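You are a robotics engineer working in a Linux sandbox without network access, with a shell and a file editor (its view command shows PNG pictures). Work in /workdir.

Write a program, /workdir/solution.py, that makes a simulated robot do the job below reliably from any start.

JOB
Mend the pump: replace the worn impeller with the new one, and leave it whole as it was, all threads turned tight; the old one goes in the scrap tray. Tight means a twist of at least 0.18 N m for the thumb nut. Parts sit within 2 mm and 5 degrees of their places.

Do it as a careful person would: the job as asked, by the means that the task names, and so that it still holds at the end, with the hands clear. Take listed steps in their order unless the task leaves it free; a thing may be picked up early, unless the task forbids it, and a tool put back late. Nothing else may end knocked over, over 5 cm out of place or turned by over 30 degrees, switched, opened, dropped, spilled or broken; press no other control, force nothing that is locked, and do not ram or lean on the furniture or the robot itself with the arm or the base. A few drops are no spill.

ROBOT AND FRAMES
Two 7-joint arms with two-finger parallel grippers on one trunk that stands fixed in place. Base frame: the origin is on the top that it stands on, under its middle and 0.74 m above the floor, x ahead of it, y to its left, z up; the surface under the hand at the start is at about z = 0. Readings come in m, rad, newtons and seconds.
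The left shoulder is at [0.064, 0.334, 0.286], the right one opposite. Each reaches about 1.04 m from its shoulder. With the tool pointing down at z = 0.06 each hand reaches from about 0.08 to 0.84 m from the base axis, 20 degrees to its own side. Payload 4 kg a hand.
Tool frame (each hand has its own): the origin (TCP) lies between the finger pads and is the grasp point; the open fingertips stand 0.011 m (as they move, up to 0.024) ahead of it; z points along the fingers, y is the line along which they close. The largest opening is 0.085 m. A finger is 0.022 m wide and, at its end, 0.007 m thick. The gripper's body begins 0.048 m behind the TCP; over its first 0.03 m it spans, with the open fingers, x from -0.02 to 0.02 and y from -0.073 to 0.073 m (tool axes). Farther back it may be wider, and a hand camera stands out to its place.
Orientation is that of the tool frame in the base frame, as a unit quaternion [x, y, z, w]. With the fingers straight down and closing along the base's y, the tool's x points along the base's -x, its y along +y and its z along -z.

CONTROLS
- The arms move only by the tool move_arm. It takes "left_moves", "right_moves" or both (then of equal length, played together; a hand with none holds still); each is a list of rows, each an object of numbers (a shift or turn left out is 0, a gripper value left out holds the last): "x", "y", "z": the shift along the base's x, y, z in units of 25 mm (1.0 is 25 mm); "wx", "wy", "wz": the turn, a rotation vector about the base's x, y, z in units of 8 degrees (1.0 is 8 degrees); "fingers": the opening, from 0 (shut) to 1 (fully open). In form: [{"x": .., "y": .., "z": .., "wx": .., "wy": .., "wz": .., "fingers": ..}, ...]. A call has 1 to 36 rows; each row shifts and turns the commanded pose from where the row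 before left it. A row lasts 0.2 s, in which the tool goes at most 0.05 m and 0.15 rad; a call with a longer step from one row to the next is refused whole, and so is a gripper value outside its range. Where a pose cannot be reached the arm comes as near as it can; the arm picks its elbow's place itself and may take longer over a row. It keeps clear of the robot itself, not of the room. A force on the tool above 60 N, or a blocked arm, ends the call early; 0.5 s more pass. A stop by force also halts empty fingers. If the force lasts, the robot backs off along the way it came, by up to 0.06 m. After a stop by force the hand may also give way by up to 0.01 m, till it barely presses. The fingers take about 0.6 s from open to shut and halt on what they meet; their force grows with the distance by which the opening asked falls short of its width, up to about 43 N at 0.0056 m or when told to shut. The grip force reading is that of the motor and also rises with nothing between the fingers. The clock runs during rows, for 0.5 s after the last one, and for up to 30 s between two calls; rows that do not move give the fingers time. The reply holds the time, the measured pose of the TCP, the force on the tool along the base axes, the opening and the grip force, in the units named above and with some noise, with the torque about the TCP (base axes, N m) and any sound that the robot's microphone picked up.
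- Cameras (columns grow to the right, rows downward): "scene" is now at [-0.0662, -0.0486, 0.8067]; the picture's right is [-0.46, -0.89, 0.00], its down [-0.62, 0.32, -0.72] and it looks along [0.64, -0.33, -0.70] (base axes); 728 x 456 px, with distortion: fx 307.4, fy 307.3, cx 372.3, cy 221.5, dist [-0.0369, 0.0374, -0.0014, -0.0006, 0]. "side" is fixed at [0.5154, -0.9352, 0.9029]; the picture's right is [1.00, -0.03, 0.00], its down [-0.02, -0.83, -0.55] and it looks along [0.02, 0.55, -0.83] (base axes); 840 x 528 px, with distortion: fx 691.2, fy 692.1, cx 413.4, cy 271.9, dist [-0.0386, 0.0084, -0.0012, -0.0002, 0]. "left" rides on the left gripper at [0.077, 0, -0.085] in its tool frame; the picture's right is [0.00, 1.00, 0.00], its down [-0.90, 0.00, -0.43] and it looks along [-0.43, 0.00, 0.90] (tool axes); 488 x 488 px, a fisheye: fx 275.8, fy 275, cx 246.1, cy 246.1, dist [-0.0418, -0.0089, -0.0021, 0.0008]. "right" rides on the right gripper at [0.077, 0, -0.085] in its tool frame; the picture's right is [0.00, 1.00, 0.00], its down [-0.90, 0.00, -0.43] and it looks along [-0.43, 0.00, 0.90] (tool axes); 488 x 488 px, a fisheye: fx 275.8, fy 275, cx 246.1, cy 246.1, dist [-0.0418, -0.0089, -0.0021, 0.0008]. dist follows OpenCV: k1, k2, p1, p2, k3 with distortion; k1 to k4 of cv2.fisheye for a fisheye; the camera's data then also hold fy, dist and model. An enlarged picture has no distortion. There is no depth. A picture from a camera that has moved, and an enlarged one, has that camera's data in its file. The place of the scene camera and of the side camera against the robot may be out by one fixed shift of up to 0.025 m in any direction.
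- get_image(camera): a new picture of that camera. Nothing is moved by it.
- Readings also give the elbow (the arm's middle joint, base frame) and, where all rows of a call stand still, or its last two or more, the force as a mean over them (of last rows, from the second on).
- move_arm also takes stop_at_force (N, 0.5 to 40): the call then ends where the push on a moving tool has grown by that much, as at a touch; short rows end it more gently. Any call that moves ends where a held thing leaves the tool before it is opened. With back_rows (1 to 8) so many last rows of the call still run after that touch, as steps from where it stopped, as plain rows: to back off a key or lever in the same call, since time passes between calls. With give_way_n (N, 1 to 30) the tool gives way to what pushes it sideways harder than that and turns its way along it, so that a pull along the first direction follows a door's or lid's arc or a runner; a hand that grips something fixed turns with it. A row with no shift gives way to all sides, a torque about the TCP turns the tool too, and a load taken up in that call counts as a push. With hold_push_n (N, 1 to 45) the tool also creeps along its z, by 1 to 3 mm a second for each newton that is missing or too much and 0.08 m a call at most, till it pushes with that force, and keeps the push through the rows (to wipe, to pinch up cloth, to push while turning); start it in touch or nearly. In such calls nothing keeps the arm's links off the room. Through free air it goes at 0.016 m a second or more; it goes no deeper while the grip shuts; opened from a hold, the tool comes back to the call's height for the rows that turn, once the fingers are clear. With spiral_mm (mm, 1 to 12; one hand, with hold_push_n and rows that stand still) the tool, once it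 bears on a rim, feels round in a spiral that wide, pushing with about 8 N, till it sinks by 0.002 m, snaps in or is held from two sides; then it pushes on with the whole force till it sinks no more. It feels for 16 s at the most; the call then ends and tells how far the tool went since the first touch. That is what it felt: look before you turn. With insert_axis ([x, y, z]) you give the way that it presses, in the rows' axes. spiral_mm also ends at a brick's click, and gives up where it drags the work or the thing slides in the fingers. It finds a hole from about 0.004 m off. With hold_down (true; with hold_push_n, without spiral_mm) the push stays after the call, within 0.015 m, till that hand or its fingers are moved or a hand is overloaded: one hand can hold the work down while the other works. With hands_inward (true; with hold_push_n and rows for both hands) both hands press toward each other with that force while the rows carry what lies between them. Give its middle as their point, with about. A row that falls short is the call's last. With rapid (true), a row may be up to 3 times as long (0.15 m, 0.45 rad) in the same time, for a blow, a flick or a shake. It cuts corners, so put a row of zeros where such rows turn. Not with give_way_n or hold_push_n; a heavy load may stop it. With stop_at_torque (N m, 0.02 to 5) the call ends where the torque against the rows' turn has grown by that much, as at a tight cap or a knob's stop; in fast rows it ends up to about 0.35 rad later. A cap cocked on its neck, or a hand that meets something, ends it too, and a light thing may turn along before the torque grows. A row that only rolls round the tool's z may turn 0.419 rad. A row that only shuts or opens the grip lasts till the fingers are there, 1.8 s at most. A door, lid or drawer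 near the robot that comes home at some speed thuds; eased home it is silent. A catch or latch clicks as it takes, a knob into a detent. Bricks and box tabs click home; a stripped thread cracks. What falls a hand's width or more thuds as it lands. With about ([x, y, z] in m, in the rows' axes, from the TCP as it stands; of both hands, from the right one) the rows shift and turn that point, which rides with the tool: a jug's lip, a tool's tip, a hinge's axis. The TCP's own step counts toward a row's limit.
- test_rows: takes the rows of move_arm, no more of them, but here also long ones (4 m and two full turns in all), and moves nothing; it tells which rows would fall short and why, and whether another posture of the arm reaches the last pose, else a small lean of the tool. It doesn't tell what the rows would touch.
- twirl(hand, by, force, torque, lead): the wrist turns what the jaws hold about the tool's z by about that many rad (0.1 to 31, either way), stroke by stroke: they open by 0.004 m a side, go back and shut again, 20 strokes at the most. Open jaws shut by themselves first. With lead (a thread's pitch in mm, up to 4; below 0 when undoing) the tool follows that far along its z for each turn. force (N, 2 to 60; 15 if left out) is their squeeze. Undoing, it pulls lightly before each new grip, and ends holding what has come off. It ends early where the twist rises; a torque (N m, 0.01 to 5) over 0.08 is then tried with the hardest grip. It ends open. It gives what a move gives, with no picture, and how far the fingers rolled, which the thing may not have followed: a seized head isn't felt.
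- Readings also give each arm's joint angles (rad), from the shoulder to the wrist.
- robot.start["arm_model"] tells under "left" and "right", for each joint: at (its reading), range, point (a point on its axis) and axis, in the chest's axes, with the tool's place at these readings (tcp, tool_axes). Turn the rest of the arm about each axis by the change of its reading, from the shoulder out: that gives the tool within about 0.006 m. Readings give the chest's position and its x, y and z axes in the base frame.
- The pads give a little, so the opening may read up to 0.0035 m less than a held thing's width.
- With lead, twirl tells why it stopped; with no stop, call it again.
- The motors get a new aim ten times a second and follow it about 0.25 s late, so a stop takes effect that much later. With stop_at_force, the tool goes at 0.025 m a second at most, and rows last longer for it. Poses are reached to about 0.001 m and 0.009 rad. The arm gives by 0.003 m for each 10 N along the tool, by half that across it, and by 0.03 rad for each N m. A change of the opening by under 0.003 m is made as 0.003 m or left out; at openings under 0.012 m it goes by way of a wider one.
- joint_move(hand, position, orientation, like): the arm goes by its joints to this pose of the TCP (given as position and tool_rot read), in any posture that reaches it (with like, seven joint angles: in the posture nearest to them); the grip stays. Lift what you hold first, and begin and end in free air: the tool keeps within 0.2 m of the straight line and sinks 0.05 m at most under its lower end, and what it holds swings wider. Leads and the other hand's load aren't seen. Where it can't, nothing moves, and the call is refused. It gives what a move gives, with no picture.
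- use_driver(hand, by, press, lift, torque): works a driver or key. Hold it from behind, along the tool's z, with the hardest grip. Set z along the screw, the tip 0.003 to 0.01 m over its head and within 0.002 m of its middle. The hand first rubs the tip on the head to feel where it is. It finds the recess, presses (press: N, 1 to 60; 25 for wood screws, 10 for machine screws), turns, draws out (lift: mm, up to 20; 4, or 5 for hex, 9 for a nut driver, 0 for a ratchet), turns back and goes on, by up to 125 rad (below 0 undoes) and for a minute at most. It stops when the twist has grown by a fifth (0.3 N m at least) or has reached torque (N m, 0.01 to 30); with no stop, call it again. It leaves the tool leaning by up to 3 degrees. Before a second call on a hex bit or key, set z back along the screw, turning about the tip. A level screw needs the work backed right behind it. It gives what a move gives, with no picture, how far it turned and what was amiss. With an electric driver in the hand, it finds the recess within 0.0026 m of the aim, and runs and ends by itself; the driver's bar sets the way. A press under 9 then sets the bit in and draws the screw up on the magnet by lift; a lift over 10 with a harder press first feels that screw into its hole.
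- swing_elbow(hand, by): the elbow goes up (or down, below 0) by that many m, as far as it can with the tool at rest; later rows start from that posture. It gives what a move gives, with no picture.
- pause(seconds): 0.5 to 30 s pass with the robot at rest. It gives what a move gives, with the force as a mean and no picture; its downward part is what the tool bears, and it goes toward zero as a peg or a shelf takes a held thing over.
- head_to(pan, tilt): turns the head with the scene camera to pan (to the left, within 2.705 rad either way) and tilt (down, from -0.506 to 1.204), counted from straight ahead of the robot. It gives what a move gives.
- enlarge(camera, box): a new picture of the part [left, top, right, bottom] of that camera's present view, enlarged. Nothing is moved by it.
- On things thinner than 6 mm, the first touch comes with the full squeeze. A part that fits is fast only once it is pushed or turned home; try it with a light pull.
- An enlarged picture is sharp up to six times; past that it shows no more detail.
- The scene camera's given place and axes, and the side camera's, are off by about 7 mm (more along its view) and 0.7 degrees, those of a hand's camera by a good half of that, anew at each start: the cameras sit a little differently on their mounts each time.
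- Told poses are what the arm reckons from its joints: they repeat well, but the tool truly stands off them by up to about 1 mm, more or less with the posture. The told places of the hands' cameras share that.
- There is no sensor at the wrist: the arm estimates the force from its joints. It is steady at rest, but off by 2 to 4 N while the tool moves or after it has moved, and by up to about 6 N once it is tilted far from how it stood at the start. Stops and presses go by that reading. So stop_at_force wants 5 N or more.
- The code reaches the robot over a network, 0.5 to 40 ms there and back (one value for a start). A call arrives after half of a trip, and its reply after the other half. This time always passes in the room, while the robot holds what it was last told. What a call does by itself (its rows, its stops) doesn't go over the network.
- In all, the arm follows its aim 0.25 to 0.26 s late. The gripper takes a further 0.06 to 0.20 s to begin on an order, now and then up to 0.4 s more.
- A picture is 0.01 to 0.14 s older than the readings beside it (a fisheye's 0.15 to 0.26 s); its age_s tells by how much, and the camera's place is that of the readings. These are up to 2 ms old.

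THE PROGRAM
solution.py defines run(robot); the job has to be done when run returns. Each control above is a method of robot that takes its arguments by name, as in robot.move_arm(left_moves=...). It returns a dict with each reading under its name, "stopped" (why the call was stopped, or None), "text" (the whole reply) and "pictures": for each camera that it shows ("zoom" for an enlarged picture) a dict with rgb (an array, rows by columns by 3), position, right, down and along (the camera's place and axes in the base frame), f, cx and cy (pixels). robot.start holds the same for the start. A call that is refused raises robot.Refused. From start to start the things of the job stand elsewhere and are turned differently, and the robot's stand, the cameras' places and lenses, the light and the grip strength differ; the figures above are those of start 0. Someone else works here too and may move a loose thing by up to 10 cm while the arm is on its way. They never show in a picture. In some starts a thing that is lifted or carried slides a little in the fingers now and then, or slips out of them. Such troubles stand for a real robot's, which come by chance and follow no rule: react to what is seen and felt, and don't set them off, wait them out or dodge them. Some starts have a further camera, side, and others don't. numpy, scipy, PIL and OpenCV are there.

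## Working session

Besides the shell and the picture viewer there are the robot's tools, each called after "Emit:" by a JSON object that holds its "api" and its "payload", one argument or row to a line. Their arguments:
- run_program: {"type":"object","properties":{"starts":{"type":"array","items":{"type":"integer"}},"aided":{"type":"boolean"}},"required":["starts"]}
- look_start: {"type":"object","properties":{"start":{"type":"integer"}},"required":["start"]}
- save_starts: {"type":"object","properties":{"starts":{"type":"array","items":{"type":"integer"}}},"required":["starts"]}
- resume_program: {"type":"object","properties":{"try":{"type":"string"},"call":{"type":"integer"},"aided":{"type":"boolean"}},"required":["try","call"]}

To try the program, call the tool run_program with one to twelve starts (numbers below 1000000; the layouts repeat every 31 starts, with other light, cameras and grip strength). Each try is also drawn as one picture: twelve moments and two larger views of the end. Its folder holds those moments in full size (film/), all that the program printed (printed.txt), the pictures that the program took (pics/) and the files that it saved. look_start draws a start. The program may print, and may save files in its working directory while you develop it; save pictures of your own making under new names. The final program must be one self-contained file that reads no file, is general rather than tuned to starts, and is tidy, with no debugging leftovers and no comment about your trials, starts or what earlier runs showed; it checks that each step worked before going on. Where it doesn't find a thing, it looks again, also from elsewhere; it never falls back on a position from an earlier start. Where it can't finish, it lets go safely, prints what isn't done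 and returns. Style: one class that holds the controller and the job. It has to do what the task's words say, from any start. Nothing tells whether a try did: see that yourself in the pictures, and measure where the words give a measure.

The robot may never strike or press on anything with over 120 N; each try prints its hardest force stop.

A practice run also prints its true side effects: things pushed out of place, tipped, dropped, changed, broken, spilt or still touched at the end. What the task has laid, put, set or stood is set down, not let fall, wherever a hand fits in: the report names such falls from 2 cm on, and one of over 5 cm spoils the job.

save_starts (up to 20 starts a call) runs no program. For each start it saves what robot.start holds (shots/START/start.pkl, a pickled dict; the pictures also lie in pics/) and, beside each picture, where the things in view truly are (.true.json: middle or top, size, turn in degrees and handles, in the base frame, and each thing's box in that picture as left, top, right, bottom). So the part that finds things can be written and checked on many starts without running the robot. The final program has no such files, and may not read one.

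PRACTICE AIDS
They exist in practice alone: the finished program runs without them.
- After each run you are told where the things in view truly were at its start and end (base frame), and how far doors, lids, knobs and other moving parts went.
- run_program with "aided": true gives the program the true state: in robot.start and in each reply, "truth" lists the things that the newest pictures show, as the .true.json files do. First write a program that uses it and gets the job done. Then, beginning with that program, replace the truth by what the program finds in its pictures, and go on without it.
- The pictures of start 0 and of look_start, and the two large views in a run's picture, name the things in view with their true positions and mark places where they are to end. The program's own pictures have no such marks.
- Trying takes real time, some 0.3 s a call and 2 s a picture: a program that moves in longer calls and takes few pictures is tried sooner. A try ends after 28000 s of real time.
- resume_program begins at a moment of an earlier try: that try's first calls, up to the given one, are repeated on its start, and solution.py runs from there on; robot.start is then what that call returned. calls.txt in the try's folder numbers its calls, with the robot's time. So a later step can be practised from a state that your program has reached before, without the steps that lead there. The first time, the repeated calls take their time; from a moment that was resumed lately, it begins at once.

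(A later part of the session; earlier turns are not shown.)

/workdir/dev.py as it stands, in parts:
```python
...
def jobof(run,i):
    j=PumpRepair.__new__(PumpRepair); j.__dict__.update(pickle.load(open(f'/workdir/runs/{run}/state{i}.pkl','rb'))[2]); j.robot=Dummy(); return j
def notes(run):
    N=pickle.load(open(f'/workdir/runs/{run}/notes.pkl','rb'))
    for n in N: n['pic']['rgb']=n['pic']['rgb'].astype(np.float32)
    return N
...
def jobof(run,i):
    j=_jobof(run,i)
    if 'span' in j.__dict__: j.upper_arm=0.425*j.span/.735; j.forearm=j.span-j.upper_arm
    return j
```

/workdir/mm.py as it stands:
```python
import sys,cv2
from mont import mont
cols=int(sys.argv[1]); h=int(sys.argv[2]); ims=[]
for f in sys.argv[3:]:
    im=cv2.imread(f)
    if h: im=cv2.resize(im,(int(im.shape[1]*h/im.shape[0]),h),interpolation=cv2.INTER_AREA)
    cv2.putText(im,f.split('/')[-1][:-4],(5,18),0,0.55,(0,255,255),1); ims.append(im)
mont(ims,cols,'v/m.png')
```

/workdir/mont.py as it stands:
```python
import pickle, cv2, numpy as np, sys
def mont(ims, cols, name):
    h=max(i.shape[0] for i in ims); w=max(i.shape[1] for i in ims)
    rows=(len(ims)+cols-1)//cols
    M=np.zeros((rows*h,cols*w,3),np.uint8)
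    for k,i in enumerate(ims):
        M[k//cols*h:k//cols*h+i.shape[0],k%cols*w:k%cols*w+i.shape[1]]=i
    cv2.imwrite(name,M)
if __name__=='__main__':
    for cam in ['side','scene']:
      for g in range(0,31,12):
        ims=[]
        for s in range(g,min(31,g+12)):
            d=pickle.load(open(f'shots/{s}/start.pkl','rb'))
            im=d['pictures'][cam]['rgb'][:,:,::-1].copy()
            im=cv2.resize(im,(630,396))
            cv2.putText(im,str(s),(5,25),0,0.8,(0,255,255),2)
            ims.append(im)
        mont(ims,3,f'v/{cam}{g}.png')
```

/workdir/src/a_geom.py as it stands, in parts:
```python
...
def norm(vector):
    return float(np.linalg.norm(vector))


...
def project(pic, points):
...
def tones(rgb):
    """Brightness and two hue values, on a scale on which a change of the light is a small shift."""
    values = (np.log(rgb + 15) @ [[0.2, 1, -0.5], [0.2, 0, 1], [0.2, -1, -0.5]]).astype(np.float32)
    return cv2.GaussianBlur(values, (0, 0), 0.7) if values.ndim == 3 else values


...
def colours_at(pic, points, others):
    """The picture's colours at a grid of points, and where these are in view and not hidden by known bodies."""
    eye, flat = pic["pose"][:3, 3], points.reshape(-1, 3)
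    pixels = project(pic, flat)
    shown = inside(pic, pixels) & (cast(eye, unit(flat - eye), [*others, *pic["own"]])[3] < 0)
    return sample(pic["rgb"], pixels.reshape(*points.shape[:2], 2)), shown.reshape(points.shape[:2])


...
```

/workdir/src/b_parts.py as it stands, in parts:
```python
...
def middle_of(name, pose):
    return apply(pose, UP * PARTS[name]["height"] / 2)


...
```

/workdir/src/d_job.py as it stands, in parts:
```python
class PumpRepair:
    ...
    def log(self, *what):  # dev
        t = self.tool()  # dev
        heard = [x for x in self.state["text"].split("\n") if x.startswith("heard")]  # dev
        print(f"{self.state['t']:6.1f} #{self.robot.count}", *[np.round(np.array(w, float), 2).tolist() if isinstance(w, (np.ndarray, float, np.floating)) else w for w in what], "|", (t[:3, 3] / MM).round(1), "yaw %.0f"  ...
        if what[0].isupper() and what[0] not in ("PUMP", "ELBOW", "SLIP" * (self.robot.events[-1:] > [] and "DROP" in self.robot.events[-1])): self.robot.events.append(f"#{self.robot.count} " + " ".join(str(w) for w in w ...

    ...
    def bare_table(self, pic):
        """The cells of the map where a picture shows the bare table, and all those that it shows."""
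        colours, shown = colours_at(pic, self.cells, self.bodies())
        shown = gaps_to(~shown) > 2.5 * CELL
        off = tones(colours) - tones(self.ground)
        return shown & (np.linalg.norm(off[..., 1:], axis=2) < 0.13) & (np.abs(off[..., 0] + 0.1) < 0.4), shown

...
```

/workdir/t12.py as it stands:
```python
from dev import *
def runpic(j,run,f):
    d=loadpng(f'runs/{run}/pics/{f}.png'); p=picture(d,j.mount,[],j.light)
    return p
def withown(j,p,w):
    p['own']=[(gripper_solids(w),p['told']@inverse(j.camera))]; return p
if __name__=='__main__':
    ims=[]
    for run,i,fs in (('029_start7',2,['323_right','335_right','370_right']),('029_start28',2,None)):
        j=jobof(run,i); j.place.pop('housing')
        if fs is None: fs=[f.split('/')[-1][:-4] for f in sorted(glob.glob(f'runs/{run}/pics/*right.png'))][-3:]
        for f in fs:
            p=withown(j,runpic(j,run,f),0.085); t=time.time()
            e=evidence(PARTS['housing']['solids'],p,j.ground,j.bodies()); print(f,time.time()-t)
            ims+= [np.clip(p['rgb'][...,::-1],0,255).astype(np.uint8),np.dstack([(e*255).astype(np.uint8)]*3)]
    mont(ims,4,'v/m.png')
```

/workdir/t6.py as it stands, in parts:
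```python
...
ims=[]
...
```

Emit:
{"api": "run_program", "payload": {
  "starts": [0,1,3,4,5,6,8,11],
  "aided": true
}}

```text
start 0: the program ran to its end; ended at 900 s after 688 calls; force stops 0; side effects: pump worn was dropped, not set down; picture: runs/030_start0/film.png
truly, at the start (base frame, m): pump gasket middle [0.523, -0.453, 0.074], turned -45.0 degrees; pump housing middle [0.534, -0.442, 0.107], turned -45.0 degrees; new impeller middle [0.598, -0.39, 0.013], turned 108.0 degrees; thumb nut middle [0.478, -0.427, 0.116], turned -45.0 degrees; thumb nut middle [0.549, -0.498, 0.116], turned -45.0 degrees; scrap tray top [0.692, -0.515, 0.004], turned -46.0 degrees; scrap tray middle [0.692, -0.515, 0.013], turned -46.0 degrees; pump leaflet middle [0.777, -0.359, 0.133], turned -45.0 degrees
truly, at the end (base frame, m): pump gasket middle [0.523, -0.453, 0.074], turned -45.0 degrees; pump housing middle [0.534, -0.442, 0.107], turned -45.0 degrees; new impeller middle [0.523, -0.453, 0.093], turned 103.0 degrees; thumb nut middle [0.478, -0.427, 0.116], turned -124.0 degrees; thumb nut middle [0.651, -0.654, 0.013], turned 0.0 degrees; worn impeller middle [0.674, -0.51, 0.017], turned -43.0 degrees; scrap tray top [0.693, -0.515, 0.004], turned -46.0 degrees; scrap tray middle [0.693, -0.515, 0.013], turned -46.0 degrees; descaler box middle [0.812, -0.878, 0.021], turned 48.0 degrees; pump leaflet middle [0.777, -0.359, 0.133], turned -45.0 degrees; address label middle [0.964, -0.725, 0.075], turned -45.0 degrees; label feeder middle [0.983, -0.707, 0.038], turned -45.0 degrees; dryer sheet box middle [0.943, -0.853, 0.018], turned -42.0 degrees; soap box middle [0.873, -0.945, 0.016], turned 43.0 degrees
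Stopped: the arm does not get where it has to go. Not done: screw on the second nut, tighten the first nut, tighten the second nut
#130 DROP first nut; #233 DROP second nut; #237 FIND second nut; #267 SLIP housing; #290 DROP housing; #294 FIND housing; #320 DROP worn impeller; #409 NOT ON housing; #412 DROP housing; #454 LEANING first nut; #466 DROP first nut; #478 LEANING first nut; #614 LEANING second nut; #664 LEANING second nut; #676 DROP second nut; #683 SHORT; #686 SHORT

start 1: the program ran to its end; ended at 714 s after 543 calls; force stops 0; side effects: none; picture: runs/030_start1/film.png
truly, at the start (base frame, m): pump gasket middle [0.523, -0.453, 0.074], turned -45.0 degrees; pump housing middle [0.534, -0.442, 0.107], turned -45.0 degrees; new impeller middle [0.363, -0.352, 0.013], turned -104.0 degrees; thumb nut middle [0.478, -0.427, 0.116], turned -45.0 degrees; thumb nut middle [0.549, -0.498, 0.116], turned -45.0 degrees; scrap tray top [0.656, -0.584, 0.004], turned -77.0 degrees; pump leaflet middle [0.641, -0.218, 0.133], turned -49.0 degrees
truly, at the end (base frame, m): pump gasket middle [0.523, -0.453, 0.074], turned -45.0 degrees; pump housing middle [0.745, -0.833, 0.032], turned 44.0 degrees; new impeller middle [0.523, -0.453, 0.093], turned -102.0 degrees; thumb nut middle [0.431, -0.335, 0.007], turned -2.0 degrees; thumb nut middle [0.55, -0.617, 0.007], turned -31.0 degrees; worn impeller middle [0.644, -0.568, 0.017], turned 177.0 degrees; scrap tray top [0.656, -0.584, 0.004], turned -77.0 degrees; descaler box middle [0.812, -0.878, 0.021], turned 48.0 degrees; soap box middle [0.873, -0.945, 0.016], turned 43.0 degrees; dryer sheet box middle [0.943, -0.853, 0.018], turned -42.0 degrees; address label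 middle [0.964, -0.725, 0.075], turned -45.0 degrees; label feeder middle [0.983, -0.707, 0.038], turned -45.0 degrees; scrap tray middle [0.656, -0.584, 0.013], turned -77.0 degrees; brown carton left bottom flap middle [0.972, -1.058, 0.008], turned to 0.0 degrees (shut 90.0, open 0.0); brown carton left wall middle [1.032, -0.998, 0.008], turned to 2.0 degrees (shut 90.0, open 0.0); brown carton front bottom flap middle [0.99, -1.082, 0.002], turned to 0.0 degrees (shut 90.0, open 0.0)
truly, parts that move: brown carton left bottom flap turns from 90 (shut) to 0 (open) degrees: 0 at the start, 0 to 0 on the way, 0 at the end; brown carton left wall turns from 90 (shut) to 0 (open) degrees: 2 at the start, 2 to 2 on the way, 2 at the end; brown carton left top flap turns from 90 (shut) to 0 (open) degrees: 0 at the start, 0 to 0 on the way, 0 at the end; brown carton front bottom flap turns from 90 (shut) to 0 (open) degrees: 0 at the start, 0 to 0 on the way, 0 at the end; brown carton front top flap turns from 90 (shut) to 0 (open) degrees: 0 at the start, 0 to 0 on the way, 0 at the end
Stopped: the housing could not be set down. Not done: put back the housing, screw on the first nut, screw on the second nut, tighten the first nut, tighten the second nut
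#121 DROP first nut; #281 DROP housing; #285 FIND housing; #312 DROP worn impeller; #316 FIND worn impeller; #370 DROP new impeller; #426 DROP housing; #441 LEANING housing; #456 SLID housing; #465 SLID housing; #474 SLID housing; #483 SLID housing; #519 SLID housing; #528 SLID housing

start 3: the program ran to its end; ended at 637 s after 2363 calls; force stops 0; side effects: none; picture: runs/030_start3/film.png
truly, at the start (base frame, m): pump gasket middle [0.523, -0.453, 0.074], turned -45.0 degrees; pump housing middle [0.534, -0.442, 0.107], turned -45.0 degrees; new impeller middle [0.398, -0.325, 0.013], turned -112.0 degrees; thumb nut middle [0.478, -0.427, 0.116], turned -45.0 degrees; thumb nut middle [0.549, -0.498, 0.116], turned -45.0 degrees; scrap tray top [0.63, -0.612, 0.004], turned -55.0 degrees; pump leaflet middle [0.656, -0.201, 0.133], turned -33.0 degrees
truly, at the end (base frame, m): 
Stopped: there is no room to set the housing down. Not done: put back the housing, screw on the first nut, screw on the second nut, tighten the first nut, tighten the second nut
#130 DROP first nut; #227 DROP second nut; #254 DROP housing; #258 FIND housing; #275 LEANING housing; #347 DROP new impeller; #410 LEANING housing; #443 LEANING housing

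start 4: the program ran to its end; ended at 1014 s after 772 calls; force stops 0; side effects: none; picture: runs/030_start4/film.png
truly, at the start (base frame, m): pump gasket middle [0.558, -0.489, 0.074], turned -45.0 degrees; pump housing middle [0.569, -0.477, 0.107], turned -45.0 degrees; new impeller middle [0.501, -0.319, 0.013], turned 19.0 degrees; thumb nut middle [0.513, -0.462, 0.116], turned -45.0 degrees; thumb nut middle [0.584, -0.533, 0.116], turned -45.0 degrees; scrap tray top [0.658, -0.633, 0.004], turned -43.0 degrees; scrap tray middle [0.658, -0.633, 0.013], turned -43.0 degrees
truly, at the end (base frame, m): pump gasket middle [0.558, -0.489, 0.074], turned -45.0 degrees; pump housing middle [0.569, -0.477, 0.107], turned -45.0 degrees; new impeller middle [0.558, -0.489, 0.093], turned -93.0 degrees; thumb nut middle [0.513, -0.462, 0.116], turned 122.0 degrees; thumb nut middle [0.584, -0.533, 0.116], turned -18.0 degrees; worn impeller middle [0.637, -0.623, 0.017], turned -45.0 degrees; scrap tray top [0.658, -0.633, 0.004], turned -43.0 degrees; scrap tray middle [0.658, -0.633, 0.013], turned -43.0 degrees; pump leaflet middle [0.759, -0.26, 0.133], turned -37.0 degrees
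#239 DROP second nut; #271 DROP housing; #323 DROP new impeller; #327 FIND new impeller; #382 DROP housing; #539 LEANING second nut; #550 DROP second nut; #554 FIND second nut; #571 LEANING second nut; #604 LEANING second nut

start 5: the program ran to its end; ended at 909 s after 692 calls; force stops 0; side effects: none; picture: runs/030_start5/film.png
truly, at the start (base frame, m): pump gasket middle [0.558, -0.418, 0.074], turned -45.0 degrees; pump housing middle [0.569, -0.406, 0.107], turned -45.0 degrees; new impeller middle [0.426, -0.441, 0.013], turned -117.0 degrees; thumb nut middle [0.513, -0.392, 0.116], turned -45.0 degrees; thumb nut middle [0.584, -0.462, 0.116], turned -45.0 degrees; scrap tray top [0.67, -0.534, 0.004], turned 73.0 degrees; scrap tray middle [0.67, -0.534, 0.013], turned 73.0 degrees; pump leaflet middle [0.772, -0.328, 0.133], turned -48.0 degrees
truly, at the end (base frame, m): pump gasket middle [0.558, -0.418, 0.074], turned -45.0 degrees; pump housing middle [0.569, -0.407, 0.107], turned -45.0 degrees; new impeller middle [0.558, -0.418, 0.093], turned -118.0 degrees; thumb nut middle [0.513, -0.392, 0.116], turned 98.0 degrees; thumb nut middle [0.584, -0.462, 0.116], turned -49.0 degrees; worn impeller middle [0.667, -0.511, 0.017], turned -47.0 degrees; scrap tray top [0.67, -0.534, 0.004], turned 73.0 degrees; scrap tray middle [0.67, -0.534, 0.013], turned 73.0 degrees; pump leaflet middle [0.772, -0.328, 0.133], turned -48.0 degrees
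#233 DROP second nut; #237 FIND second nut; #363 DROP housing; #509 LEANING second nut; #519 DROP second nut; #531 LEANING second nut

start 6: the program ran to its end; ended at 443 s after 313 calls; force stops 0; side effects: pump worn was dropped, not set down; picture: runs/030_start6/film.png
truly, at the start (base frame, m): pump gasket middle [0.558, -0.418, 0.074], turned -45.0 degrees; pump housing middle [0.569, -0.406, 0.107], turned -45.0 degrees; new impeller middle [0.651, -0.296, 0.013], turned 25.0 degrees; thumb nut middle [0.513, -0.392, 0.116], turned -45.0 degrees; thumb nut middle [0.584, -0.462, 0.116], turned -45.0 degrees; scrap tray top [0.706, -0.51, 0.004], turned -42.0 degrees; scrap tray middle [0.706, -0.51, 0.013], turned -42.0 degrees
truly, at the end (base frame, m): pump gasket middle [0.558, -0.418, 0.074], turned -45.0 degrees; pump housing middle [0.477, -0.187, 0.032], turned -45.0 degrees; new impeller middle [0.651, -0.296, 0.013], turned 25.0 degrees; thumb nut middle [0.442, -0.318, 0.007], turned 142.0 degrees; thumb nut middle [0.61, -0.582, 0.007], turned -35.0 degrees; worn impeller middle [0.635, -0.473, 0.024], turned 145.0 degrees; scrap tray top [0.706, -0.51, 0.004], turned -42.0 degrees; scrap tray middle [0.706, -0.51, 0.013], turned -42.0 degrees; pump leaflet middle [0.769, -0.194, 0.133], turned -41.0 degrees
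Stopped: the worn impeller lies where the fingers cannot get at it. Not done: scrap the worn impeller, fit the new impeller, put back the housing, screw on the first nut, screw on the second nut, tighten the first nut, tighten the second nut
#245 DROP second nut; #301 DROP worn impeller

start 8: the program ran to its end; ended at 435 s after 318 calls; force stops 0; side effects: pump worn was dropped, not set down; picture: runs/030_start8/film.png
truly, at the start (base frame, m): pump gasket middle [0.558, -0.418, 0.074], turned -45.0 degrees; pump housing middle [0.569, -0.406, 0.107], turned -45.0 degrees; new impeller middle [0.536, -0.585, 0.013], turned -92.0 degrees; thumb nut middle [0.513, -0.392, 0.116], turned -45.0 degrees; thumb nut middle [0.584, -0.462, 0.116], turned -45.0 degrees; scrap tray top [0.74, -0.573, 0.004], turned -21.0 degrees; pump leaflet middle [0.767, -0.252, 0.133], turned -61.0 degrees
truly, at the end (base frame, m): pump gasket middle [0.558, -0.418, 0.074], turned -45.0 degrees; pump housing middle [0.501, -0.199, 0.032], turned -45.0 degrees; new impeller middle [0.536, -0.585, 0.013], turned -92.0 degrees; thumb nut middle [0.442, -0.316, 0.007], turned 135.0 degrees; thumb nut middle [0.622, -0.557, 0.007], turned 137.0 degrees; worn impeller middle [0.773, -0.593, 0.017], turned 117.0 degrees; scrap tray top [0.74, -0.573, 0.004], turned -21.0 degrees; scrap tray middle [0.74, -0.573, 0.013], turned -21.0 degrees; address label middle [1.0, -0.69, 0.075], turned -45.0 degrees; label feeder middle [1.018, -0.672, 0.038], turned -45.0 degrees; descaler box middle [0.848, -0.842, 0.021], turned 48.0 degrees; pump leaflet middle [0.767, -0.252, 0.133], turned -61.0 degrees; dryer sheet box middle [0.979, -0.817, 0.018], turned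 -42.0 degrees; soap box middle [0.908, -0.909, 0.016], turned 43.0 degrees
Stopped: the worn impeller lies where the fingers cannot get at it. Not done: scrap the worn impeller, fit the new impeller, put back the housing, screw on the first nut, screw on the second nut, tighten the first nut, tighten the second nut
#301 DROP worn impeller; #305 FIND worn impeller

start 11: the program ran to its end; ended at 834 s after 540 calls; force stops 0; side effects: pump housing on the floor; pump nut1 on the floor; picture: runs/030_start11/film.png
truly, at the start (base frame, m): pump gasket middle [0.523, -0.453, 0.074], turned -45.0 degrees; pump housing middle [0.534, -0.442, 0.107], turned -45.0 degrees; new impeller middle [0.381, -0.293, 0.013], turned 89.0 degrees; thumb nut middle [0.478, -0.427, 0.116], turned -45.0 degrees; thumb nut middle [0.549, -0.498, 0.116], turned -45.0 degrees; scrap tray top [0.662, -0.626, 0.004], turned -39.0 degrees; pump leaflet middle [0.68, -0.246, 0.133], turned -50.0 degrees
truly, at the end (base frame, m): 
Stopped: the housing is not to be found. Not done: put back the housing, screw on the first nut, screw on the second nut, tighten the first nut, tighten the second nut
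#136 DROP first nut; #140 FIND first nut; #256 DROP second nut; #289 DROP housing; #377 DROP housing; #381 FIND housing; #435 FIND housing
```

```bash
cd /workdir && cat > lg.sh <<'EOF'
#!/bin/bash
# lg.sh run from to : compact log
awk -v a=$2 -v b=$3 '{n=substr($2,2)+0} $2~/^#/ && n>=a && n<=b' runs/$1/log.txt | grep -v " pull \| light \| press \| ELBOW\| test \|   \. \|under \| followed" | sed -E 's/^ *[0-9.]+ //; s/ F \[.*//; s/  +/ /g' | cut -c1-${4:-150}
EOF
chmod +x lg.sh; ./lg.sh 030_start0 315 345; echo ...; ./lg.sh 030_start0 600 700;  echo; ./lg.sh 030_start1 420 545
```

```text
#320 DROP worn impeller | [ 672.9 -508.8 179.4] yaw 45
#320 SLIP worn impeller [[145.5 66.4 73.3] tilt 0.2 yaw 0.2] | [ 673.6 -508.3 112.4] yaw 45
#324 sight worn impeller [[142.5 60.9 3.2] tilt 0.3 yaw 1.6] 0.92 [0.92] | [ 673.8 -509.1 142.7] yaw 45
#324 grasp worn impeller 0 11.2 | [ 673.8 -509.1 142.7] yaw 45
#328 sight worn impeller [[142.8 61.1 3. ] tilt 0.5 yaw 1.7] 0.9 [0.9] | [ 667.1 -511. 88.4] yaw 45
#332 grip worn impeller | [ 667. -511.1 42.7] yaw 45
#336 sight tray [[163.9 76.6 0.4] tilt 0.1 yaw 178.9] 0.82 [0.82] | [ 674. -511.1 114.2] yaw 45
#338 held worn impeller [-0.52, 0.59, 39.73] -> [-0.8, 0.75, 39.96] [0.6, -0.07] 0.91 | [ 674. -511.1 114.2] yaw 45
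#340 touch [0.08, -0.5, -1.24] | [ 674.2 -510.3 42.5] yaw 45
#344 sight worn impeller [[147.6 66.4 3.4] tilt 0.3 yaw 1.8] 0.91 [0.91] | [ 673.9 -511. 102.8] yaw 45
#345 grasp new impeller 0 20.79 | [ 674. -511. 102.9] yaw 45
...
#604 seated first nut [[-49.8 -13.8 109.2] tilt 0.2 yaw -3.9] 0.89 | [ 479.4 -426.9 132.8] yaw 45
#606 grasp second nut 0 47.99 | [ 479.2 -427.4 172.8] yaw 45
#612 sight second nut [[239.6 -39.8 14.6] tilt 180.0 yaw -139.3] 0.94 [0.94] | [ 664.4 -650. 139.8] yaw 45
#614 LEANING second nut 0.03 54.0 | [ 664.4 -650. 139.8] yaw 45
#621 grip second nut | [ 651.4 -648.5 24.2] yaw 176
#630 held second nut [-0.26, 0.81, 16.0] -> [-0.17, -0.29, 15.55] [-47.45, -0.13] 0.64 | [ 645.8 -636.9 115.7] yaw -91
#634 touch [0.11, -0.27, 0.12] | [ 647.4 -636.4 25.5] yaw -91
#638 sight second nut [[225.6 -47.9 12.7] tilt 90.1 yaw 130.2] 0.74 [0.74] | [ 647.6 -610.5 61.7] yaw -91
#638 grasp second nut 0 72.8 | [ 647.6 -610.5 61.7] yaw -91
#646 sight second nut [[225.9 -48.5 13.2] tilt 89.9 yaw 130.2] 0.84 [0.84] | [ 648.2 -652.6 145.1] yaw 45
#664 LEANING second nut 0.03 9.0 | [ 648.2 -652.6 145.1] yaw 45
#671 grip second nut | [ 647.7 -657.6 28.5] yaw -90
#676 DROP second nut | [ 648.4 -657.8 48.6] yaw -90
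#676 SLIP second nut [[227.6 -48.3 131.2] tilt 87.9 yaw 133.9] | [ 648. -658.1 146.8] yaw -90
#680 sight second nut [[228. -46.4 13. ] tilt 90.3 yaw 137.5] 0.96 [0.96] | [ 647.8 -658.1 176.2] yaw -90
#680 grasp second nut 0 72.8 | [ 647.8 -658.1 176.2] yaw -90
#683 SHORT [1.39, 0.22, 1.03] [-0.02, 0.07, -1.56] | [ 650. -653.7 182. ] yaw 135
#686 SHORT [1.49, -0.88, 0.33] [-0.0, 0.04, -1.56] | [ 649.9 -652.6 182.7] yaw 135

#421 grip housing | [ 435.1 -196.8 59.5] yaw -12
#426 DROP housing | [ 435. -196.5 199.6] yaw 46
#426 SLIP housing [[-123.7 60.7 140.7] tilt 0.4 yaw 0.4] | [ 479.4 -323.6 200.1] yaw 46
#430 sight housing [[-146.9 79.1 29.1] tilt 90.0 yaw 3.0] 0.78 [0.13, 0.78, 0.21, 0.26, 0.11, 0.18, 0.23, 0.23] | [ 479.3 -323.8 229.5] yaw 46
#432 sight first nut [[-141.6 25.3 12.5] tilt 95.7 yaw 34.4] 0.38 [0.28, 0.33, 0.3, 0.35, 0.18, 0.35, 0.38, 0.37] | [ 479.3 -323.8 229.5] yaw 46
#432 grasp housing 4 12.79 | [ 479.3 -323.8 229.5] yaw 46
#439 sight housing [[-146.6 79.4 29.1] tilt 90.0 yaw 3.0] 0.8 [0.8] | [ 457.2 -321.9 210.5] yaw 45
#441 LEANING housing 0.06 -27.0 | [ 457.2 -321.9 210.5] yaw 45
#447 grip housing | [ 465.4 -312.5 45.7] yaw 58
#456 SLID housing | [ 809.3 -557.9 117. ] yaw -180
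#456 held housing [-10.8, 1.13, 24.13] -> [-13.41, 0.17, 25.57] [51.07, 1.05] 0.55 | [ 809.3 -557.9 117. ] yaw -180
#465 SLID housing | [ 869.7 -510.5 119.9] yaw -180
#465 held housing [-13.41, 0.17, 25.57] -> [-13.32, 0.15, 25.58] [51.07, 1.16] 0.54 | [ 869.7 -510.5 119.9] yaw -180
#474 SLID housing | [ 942.4 -474.2 119.7] yaw -180
#474 held housing [-13.32, 0.15, 25.58] -> [-13.38, 0.19, 25.36] [51.08, 1.16] 0.55 | [ 942.4 -474.2 119.7] yaw -180
#483 SLID housing | [ 978.1 -462.4 120. ] yaw -180
#483 held housing [-13.38, 0.19, 25.36] -> [-13.35, -0.18, 25.46] [51.12, 1.15] 0.55 | [ 978.1 -462.4 120. ] yaw -180
#492 held housing [-13.35, -0.18, 25.46] -> [-13.22, -0.31, 25.59] [51.2, 1.33] 0.55 | [ 708.4 -750.2 119.7] yaw 135
#501 held housing [-13.22, -0.31, 25.59] -> [-13.36, -0.62, 25.38] [51.17, 1.28] 0.62 | [ 731.7 -798.4 120.3] yaw 135
#510 held housing [-13.36, -0.62, 25.38] -> [-13.08, -0.49, 25.39] [51.1, 1.41] 0.56 | [ 852.4 -593.6 119.5] yaw 135
#519 SLID housing | [ 943. -557.9 119. ] yaw 180
#519 held housing [-13.08, -0.49, 25.39] -> [-13.31, -0.11, 25.98] [51.22, 1.14] 0.54 | [ 943. -557.9 119. ] yaw 180
#528 SLID housing | [ 859.1 -642.2 120.2] yaw 180
#528 held housing [-13.31, -0.11, 25.98] -> [-13.27, 0.3, 25.44] [51.13, 1.1] 0.55 | [ 859.1 -642.2 120.2] yaw 180
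#537 held housing [-13.27, 0.3, 25.44] -> [-13.54, -0.44, 25.71] [51.23, 1.13] 0.63 | [ 744.6 -833.2 118.9] yaw 135
#541 touch [1.75, -0.3, -89.17] | [ 745.3 -833.2 31.2] yaw 135
```

```bash
cd /workdir && cat > tr.sh <<'EOF'
#!/bin/bash
awk -v a=$2 -v b=$3 '$1>=a && $1<=b && $2!="pause" && $2!="enlarge" && $2!="get_image" && $2!="test_rows"' runs/$1/trace.txt | sed -E 's/ T \[[^]]*\]//; s/ gf [0-9.]+//; s/[a-z_]*move_arm//' | sed "s/'//g" | cut -c1-${4:-230}
EOF
chmod +x tr.sh; ./tr.sh 030_start0 665 688; grep "under" runs/030_start1/log.txt | cut -c1-80 | tail -11; ./lg.sh 030_start3 250 460; grep " test " runs/030_start3/log.txt | cut -c1-200 | awk 'NR%150==0'; python3 mm.py 4 420 runs/030_start1/map.png $(ls runs/030_start1/pics/*right.png | tail -10 | head -3) runs/030_start3/map.png $(ls runs/030_start3/f0*.jpg | tail -1) $(ls runs/030_start6/f0*.jpg | tail -1) $(ls runs/030_start8/f0*.jpg | tail -1)
```

```text
665  2 {z: 0.75} t 871.9 [0.6478, -0.6533, 0.1833] F [-1.3, 1.1, 0.3] w 0.0853 q [-0.321, 1.052, 0.707, 0.621, 2.541, -1.59, 1.497] [] 
666  6 {wz: -2.81} t 874.7 [0.6485, -0.653, 0.1828] F [-1.9, 0.6, -0.4] w 0.0853 q [-0.253, 1.108, 1.031, 0.628, 2.265, -1.66, -0.785] [] 
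667  2 {x: -0.01, y: -0.18, wx: 0.38, wy: -0.33} t 875.7 [0.6485, -0.6616, 0.1831] F [-1.4, -1.0, 0.1] w 0.0853 q [-0.326, 1.087, 0.969, 0.663, 2.187, -1.646, -0.712] [] 
668  4 {z: -1.26, wx: 0.09, wy: 0.16} t 877.0 [0.6482, -0.6624, 0.0564] F [-2.7, 1.3, 1.9] w 0.0853 q [-0.356, 1.283, 0.932, 0.625, 2.149, -1.578, -0.717] [] 
669  1 {fingers: 0.44} t 878.1 [0.6481, -0.6622, 0.0564] F [-2.8, 0.7, 2.2] w 0.0377 q [-0.354, 1.283, 0.932, 0.627, 2.149, -1.578, -0.717] [] 
670  6 {y: 0.03, z: -0.19} t 879.9 [0.6476, -0.6576, 0.0284] F [-0.4, 1.7, 0.9] w 0.0377 q [-0.335, 1.311, 0.927, 0.672, 2.138, -1.525, -0.695] [] 
671  1 {fingers: 0.0} t 881.0 [0.6477, -0.6576, 0.0285] F [-0.5, 1.9, 1.3] w 0.0248 q [-0.335, 1.311, 0.927, 0.672, 2.138, -1.525, -0.695] [] 
672  2 {z: 0.4} t 882.7 [0.6484, -0.6578, 0.0486] F [-0.5, -0.6, -0.5] w 0.0248 q [-0.34, 1.288, 0.934, 0.651, 2.145, -1.559, -0.709] [] 
676  7 {z: 0.79, wx: -0.05, wy: -0.09} t 886.2 [0.648, -0.6581, 0.1468] F [-0.4, 0.1, -0.4] w 0.0 q [-0.314, 1.131, 0.969, 0.703, 2.168, -1.611, -0.691] [] the held thing left the tool
677  1 {fingers: 0.43} t 887.4 [0.6479, -0.6582, 0.1467] F [-0.4, 0.0, -0.2] w 0.0367 q [-0.314, 1.131, 0.969, 0.703, 2.168, -1.611, -0.691] [] 
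678  2 {z: 0.6} t 888.3 [0.6477, -0.6583, 0.1767] F [-1.9, 0.5, 0.5] w 0.0367 q [-0.335, 1.107, 0.972, 0.637, 2.173, -1.672, -0.728] [] 
681  1 {z: 0.25} t 890.5 [0.6479, -0.6579, 0.1824] F [-0.7, 2.7, -1.3] w 0.0367 q [-0.34, 1.105, 0.972, 0.621, 2.173, -1.686, -0.737] [] 
682  10 {wx: 0.2, wy: 0.34, wz: -2.79} t 894.4 [0.6483, -0.6577, 0.1823] F [-1.6, 0.0, 0.1] w 0.0367 q [-0.286, 1.203, 1.4, 0.625, 1.787, -1.822, -3.058] [] 
683  2 {x: 0.07, y: 0.09, wx: -0.43, wy: 0.26} t 895.4 [0.65, -0.6537, 0.182] F [0.0, -0.5, 0.1] w 0.0367 q [-0.239, 1.243, 1.564, 0.621, 1.705, -1.859, -3.065] [] 
684 swing_elbow 0  t 896.3 [0.65, -0.6537, 0.182] F [0.2, -0.4, 0.2] w 0.0367 q [-0.241, 1.243, 1.564, 0.621, 1.705, -1.859, -3.065] [] 
685  4 {wx: 0.1, wy: 0.18, wz: -2.79} t 897.3 [0.6499, -0.654, 0.1824] F [0.7, 0.2, 0.7] w 0.0367 q [-0.232, 1.264, 1.651, 0.639, 1.625, -1.885, -3.061] [] 
686  1 {x: 0.06, y: 0.01, z: 0.04, wx: -0.45, wy: 0.25} t 898.0 [0.6499, -0.6526, 0.1827] F [-0.2, 0.4, 0.0] w 0.0367 q [-0.213, 1.257, 1.627, 0.642, 1.684, -1.861, -3.058] [] 
687 swing_elbow 0  t 898.9 [0.6502, -0.6523, 0.1826] F [-0.3, 0.2, -0.2] w 0.0367 q [-0.213, 1.257, 1.627, 0.642, 1.684, -1.861, -3.058] [] 
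688  6 {z: 0.67} t 899.6 [0.6503, -0.6505, 0.1904] F [-1.2, 2.3, 0.4] w 0.0367 q [-0.215, 1.244, 1.627, 0.63, 1.688, -1.871, -3.06] [] 
 352.1 #252 under 101 0 | [ 550.8 -618.1  113. ] yaw -135 F [ 0.9  0.7 -0.6] w 2
 616.9 #458 under 116 24 | [ 809.3 -557.9  117. ] yaw -180 F [3.7 0.5 0.4] w 58.
 626.0 #467 under 121 27 | [ 869.7 -510.5  119.9] yaw -180 F [3.9 0.2 0.7] w 58.
 635.0 #476 under 110 23 | [ 942.4 -474.2  119.8] yaw -180 F [3.5 1.1 0.5] w 58.
 643.2 #485 under 126 29 | [ 978.1 -462.4  120.2] yaw -180 F [ 3.3 -0.3  0.1] w 
 653.1 #494 under 113 39 | [ 708.4 -750.2  119.7] yaw 135 F [ 3.3 -0.7  0. ] w 5
 661.9 #503 under 106 45 | [ 731.7 -798.3  120.3] yaw 135 F [ 3.2 -0.2 -0.9] w 5
 671.0 #512 under 105 52 | [ 852.3 -593.6  119.4] yaw 135 F [4.2 0.2 0.3] w 58.0
 680.9 #521 under 136 32 | [ 943.  -557.8  119.1] yaw 180 F [ 4.1  0.3 -0.4] w 5
 690.8 #530 under 110 27 | [ 859.1 -642.2  120.1] yaw 180 F [ 3.3 -0.4 -0.1] w 5
 700.2 #539 under 108 37 | [ 744.7 -833.2  118.9] yaw 135 F [ 2.8  0.9 -0.8] w 5
#254 DROP housing | [ 522.6 -453.1 203. ] yaw 45
#254 SLIP housing [[ -0.4 -0.5 142.1] tilt 0.1 yaw 44.9] | [ 522.5 -453.3 203. ] yaw 90
#258 sight housing [[-80.5 91.5 42.2] tilt 95.2 yaw 116.5] 0.31 [0.03, 0.25, 0.26, 0.28, 0.31, 0.23, 0.3, 0.26, 0.2, 0.27, 0.21] | [ 522.6 -453.7 232.
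#258 FIND housing | [ 522.6 -453.7 232.5] yaw 90
#265 find housing 0.68 [[-63.4 49.3 42.2] tilt 90.0 yaw 85.0] | [ 521.4 -453.2 269.3] yaw 45
#267 sight housing [[-76.4 65.5 50.6] tilt 128.3 yaw 68.9] 0.83 [0.31, 0.22, 0.27, 0.31, 0.32, 0.83, 0.21] | [ 521.4 -453.2 269.3] yaw 45
#267 grasp housing 0 20.0 | [ 521.4 -453.2 269.3] yaw 45
#273 sight housing [[-76.8 65.8 50.6] tilt 128.5 yaw 69.0] 0.79 [0.79] | [ 525.1 -329.9 212.1] yaw 45
#275 LEANING housing 0.06 9.0 | [ 525.1 -329.9 212.1] yaw 45
#283 grip housing | [ 519.7 -341.4 52. ] yaw -116
#292 held housing [-12.1, 0.16, -0.5] -> [-11.59, -0.31, -0.78] [38.88, 0.5] 0.86 | [ 814.1 -544.6 144.6] yaw -180
#296 touch [0.44, -0.48, 0.31] | [ 814.5 -545.6 55. ] yaw -180
#300 sight housing [[282.2 160.7 50.4] tilt 127.6 yaw 18.8] 0.76 [0.21, 0.76, 0.21, 0.17, 0.23, 0.19, 0.28] | [ 777.6 -545.2 81.7] yaw -180
#301 grasp worn impeller 0 11.2 | [ 777.5 -545.1 81.6] yaw -180
#309 sight worn impeller [[ 0.3 0. 79.1] tilt 0.2 yaw -0.3] 0.87 [0.87] | [ 522.7 -452.7 165.2] yaw 45
#313 grip worn impeller | [ 522.6 -453.4 118.7] yaw 45
#325 sight tray [[189. -35.3 -0.1] tilt 0.2 yaw 169.8] 0.72 [0.72] | [ 610. -598.7 114.4] yaw 45
#327 held worn impeller [-0.2, -0.01, 39.55] -> [-0.48, 0.09, 40.63] [0.08, -0.13] 0.86 | [ 610. -598.7 114.4] yaw 45
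#329 touch [0.64, 0.19, -0.66] | [ 610.7 -598.9 42.9] yaw 45
#333 sight worn impeller [[165.4 -41. 3.2] tilt 0.3 yaw -0.4] 0.88 [0.88] | [ 609.8 -598.6 102.8] yaw 45
#334 grasp new impeller 0 61.6 | [ 609.8 -598.6 102.7] yaw 45
#340 sight new impeller [[-178.5 2.5 -0.7] tilt 0.2 yaw 22.6] 0.98 [0.98] | [ 396.9 -326.3 83.4] yaw 45
#344 grip new impeller | [ 397.2 -325. 38.4] yaw 45
#347 DROP new impeller | [ 396.4 -325. 57.5] yaw 45
#347 SLIP new impeller [[-178.8 1.8 70.6] tilt 0.1 yaw 22.6] | [ 396.6 -325.2 109.7] yaw 45
#351 sight new impeller [[-174.8 5.8 -0.2] tilt 0.2 yaw 20.3] 0.94 [0.94] | [ 396.9 -325.2 139.6] yaw 45
#351 grasp new impeller 0 59.19 | [ 396.9 -325.2 139.6] yaw 45
#355 sight new impeller [[-174.9 6. -0.9] tilt 0.3 yaw 20.2] 0.98 [0.98] | [ 402.9 -325.4 84.1] yaw 45
#359 grip new impeller | [ 403.2 -325. 38.6] yaw 45
#365 seat [[ 0.3 -0.2 80. ] tilt 0.0 yaw -0.0] 0.78 | [ 522.6 -451.7 146.1] yaw 45
#367 held new impeller [0.19, 0.05, 39.46] -> [0.25, -0.07, 39.21] [1.15, 0.15] 0.8 | [ 522.6 -451.7 146.1] yaw 45
#371 before [-0.45, -0.54, 16.0] [0.2, -0.3] | [ 522.8 -453.2 136.2] yaw 45
#372 touch [0.25, -0.34, 0.0] | [ 523.5 -453. 120.2] yaw 45
#385 seated new impeller [[ 0.2 -0.1 79.2] tilt 0.5 yaw 20.4] 0.97 | [ 523.4 -452.4 161.6] yaw 45
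#386 grasp housing 0 103.13 | [ 523.5 -452.4 161.6] yaw 45
#392 sight housing [[282.3 160.8 50.3] tilt 128.2 yaw 17.8] 0.87 [0.87] | [ 859.8 -534.2 213.6] yaw 45
#410 LEANING housing 0.06 -27.0 | [ 859.8 -534.2 213.6] yaw 45
#417 grip housing | [ 847.7 -535.5 45.5] yaw 13
#425 held housing [8.85, -0.5, -9.87] -> [8.05, -0.19, -8.73] [-21.66, -0.22] 0.59 | [ 824.1 -545. 138.7] yaw 0
#429 touch [0.55, -0.53, -0.39] | [ 823.4 -545.3 48.1] yaw 0
#433 sight housing [[272.4 142.9 50.4] tilt 128.8 yaw 5.1] 0.68 [0.68, 0.68, 0.19, 0.15, 0.35, 0.19, 0.22, 0.59] | [ 796.8 -545.1 84.5] yaw 0
#433 grasp housing 0 103.99 | [ 796.8 -545.1 84.5] yaw 0
#441 sight housing [[272.7 142.6 50.4] tilt 128.4 yaw 7.0] 0.84 [0.84] | [ 841.2 -543.9 211.7] yaw 45
#443 LEANING housing 0.06 27.0 | [ 841.2 -543.9 211.7] yaw 45
#451 grip housing | [ 827.5 -543.5 45.3] yaw -178
 591.8 #719 test [-179.95, 54.0] right hand would fall short: row 4, 5, 6, 7 (row 4: joint 7 at its end (1 is at the shoulder); short by 0.024 m and 0.0 rad; another posture of the ar | [ 827.3 -543.7
 591.8 #1019 test [-134.95, 54.0] right hand would fall short: row 4, 5, 6, 7, 8, 9, 10, 11, 12 (row 4: joint 7 at its end (1 is at the shoulder); short by 0.024 m and 0.0 rad; another | [ 827.3 -543.
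 591.8 #1319 test [135.05, 54.0] right hand would fall short: row 4 (row 4: joint 7 at its end (1 is at the shoulder); short by 0.024 m and 0.0 rad; another posture of the arm reaches | [ 827.3 -543.7
 591.8 #1619 test [135.05, 54.0] right hand would fall short: row 4 (row 4: joint 7 at its end (1 is at the shoulder); short by 0.024 m and 0.0 rad; another posture of the arm reaches | [ 827.3 -543.7
 591.8 #1919 test [135.05, 54.0] right hand would fall short: row 4 (row 4: joint 7 at its end (1 is at the shoulder); short by 0.024 m and 0.0 rad; another posture of the arm reaches | [ 827.3 -543.7
 591.8 #2219 test [135.05, 54.0] right hand would fall short: row 4 (row 4: joint 7 at its end (1 is at the shoulder); short by 0.024 m and 0.0 rad; another posture of the arm reaches | [ 827.3 -543.7
```

View /workdir/v/m.png

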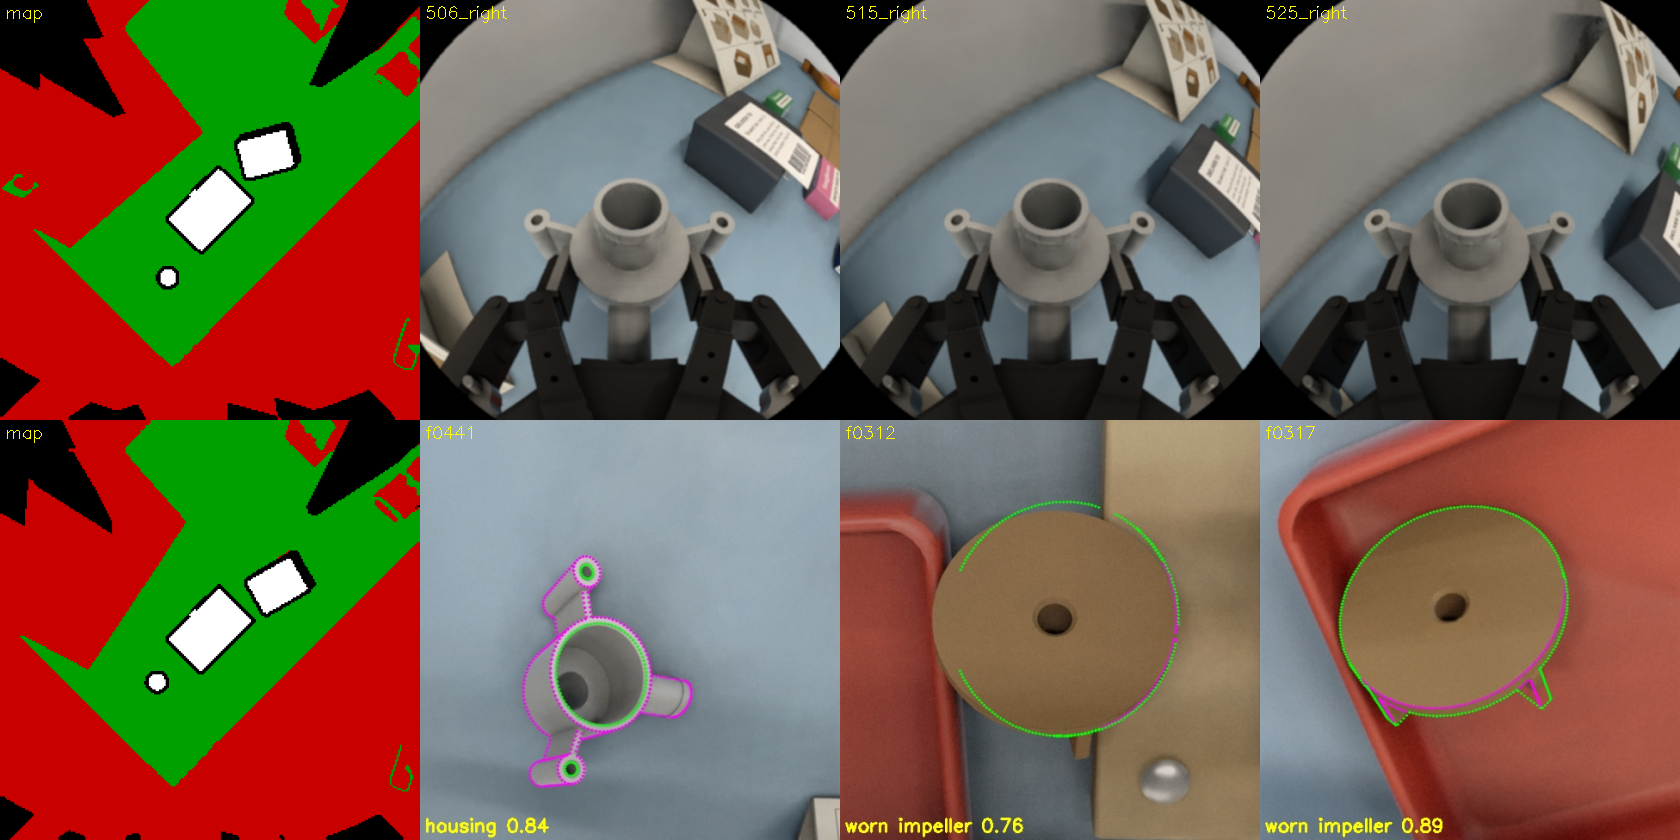

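```bash
cd /workdir && cat > t15.py <<'EOF'
from t12 import *
run='030_start1'; j=jobof(run,5); N=[n for n in notes(run) if n['name']=='housing']; ims=[]
fs=[f.split('/')[-1][:-4] for f in sorted(glob.glob(f'runs/{run}/pics/*right.png'))][-10:]
for f,n in list(zip(fs,N[-11:-1] if len([n for n in N if n['n']>450])>10 else N[-10:]))[:6:2]:
    p=withown(j,runpic(j,run,f),0.058); j.place['housing']=n['best'][0]
    bare,shown=j.bare_table(p); im=np.clip(p['rgb'][...,::-1],0,255).astype(np.uint8).copy(); im=cv2.resize(im,None,fx=1.3,fy=1.3)
    spot=middle_of('housing',n['best'][0]); under=np.linalg.norm((j.cells-spot)[...,:2],axis=2)<.069
    for m,c in ((under&shown&bare,(0,255,0)),(under&shown&~bare,(0,0,255))):
        for q in project(p,j.cells[m]): cv2.circle(im,tuple((q*1.3).astype(int).tolist()),1,c,-1)
    col,_=colours_at(p,j.cells,[]); print(f,n['n'],(tones(col)-tones(j.ground))[under&shown&~bare][::6].round(2).tolist())
    ims.append(im)
mont(ims,3,'v/m.png')
EOF
python3 t15.py
```

```text
506_right 456 [[-0.4399999976158142, 0.17000000178813934, -0.0], [-0.27000001072883606, 0.20999999344348907, -0.009999999776482582], [-0.18000000715255737, 0.2199999988079071, -0.009999999776482582], [-0.17000000178813934, 0.23000000417232513, -0.009999999776482582]]
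525_right 474 [[-0.5600000023841858, 0.10000000149011612, -0.0], [-0.3499999940395355, 0.20999999344348907, -0.009999999776482582], [-0.33000001311302185, 0.2199999988079071, -0.0], [-0.5099999904632568, 0.10999999940395355, -0.0]]
543_right 492 [[-0.11999999731779099, 0.18000000715255737, -0.009999999776482582], [-0.07000000029802322, 0.20999999344348907, -0.009999999776482582], [-0.05000000074505806, 0.23000000417232513, -0.009999999776482582], [-0.10000000149011612, 0.23000000417232513, -0.009999999776482582], [-0.20000000298023224, -0.1599999964237213, 0.009999999776482582], [-0.1599999964237213, -0.15000000596046448, 0.009999999776482582], [-0.14000000059604645, -0.14000000059604645, 0.009999999776482582]]
```

View /workdir/v/m.png

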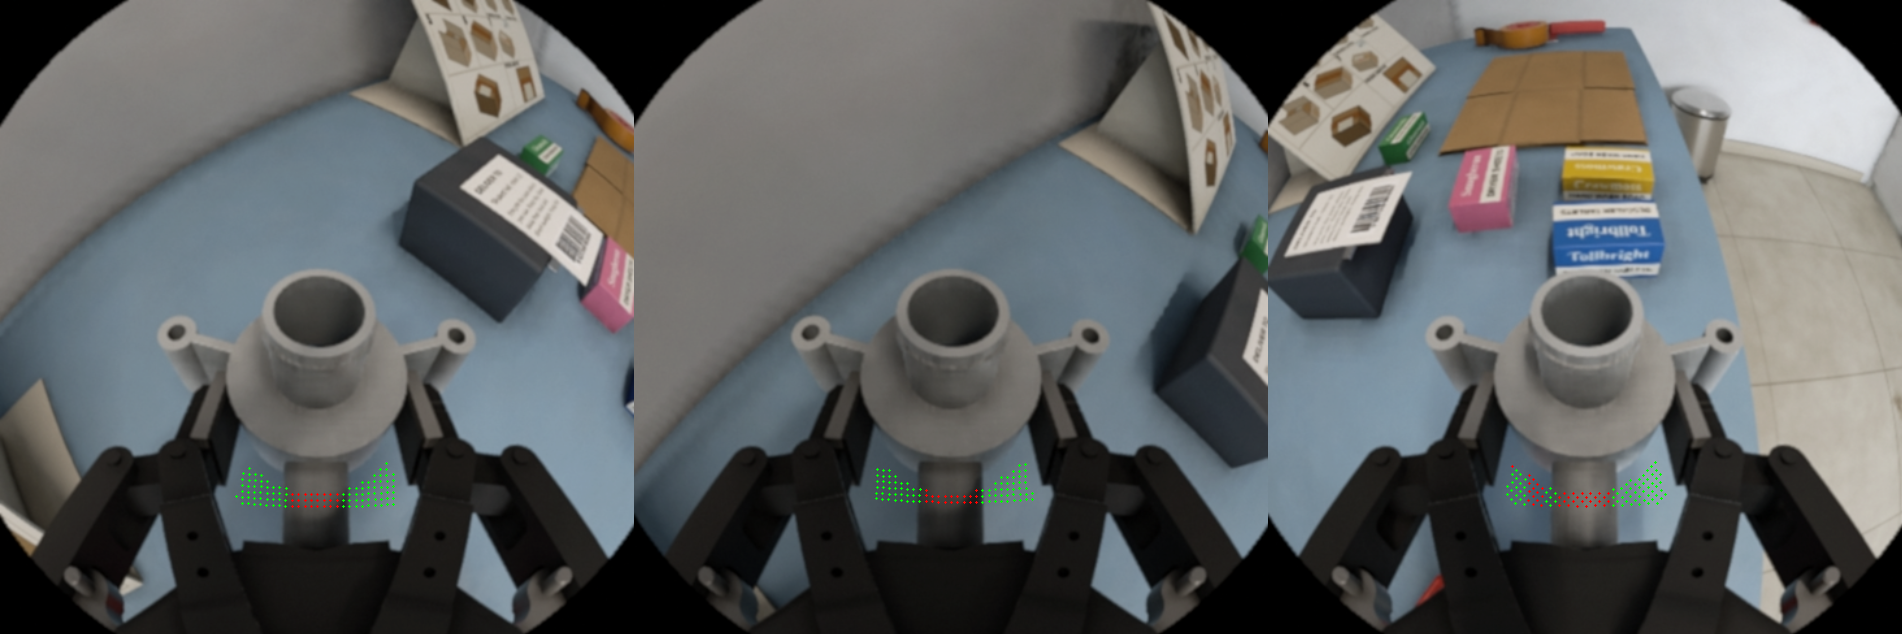

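```bash
cd /workdir && python3 mm.py 4 400 runs/030_start1/f0430.jpg runs/030_start1/f0439.jpg runs/030_start1/f0456.jpg runs/030_start1/f0501.jpg
```

```text
(no output)
```

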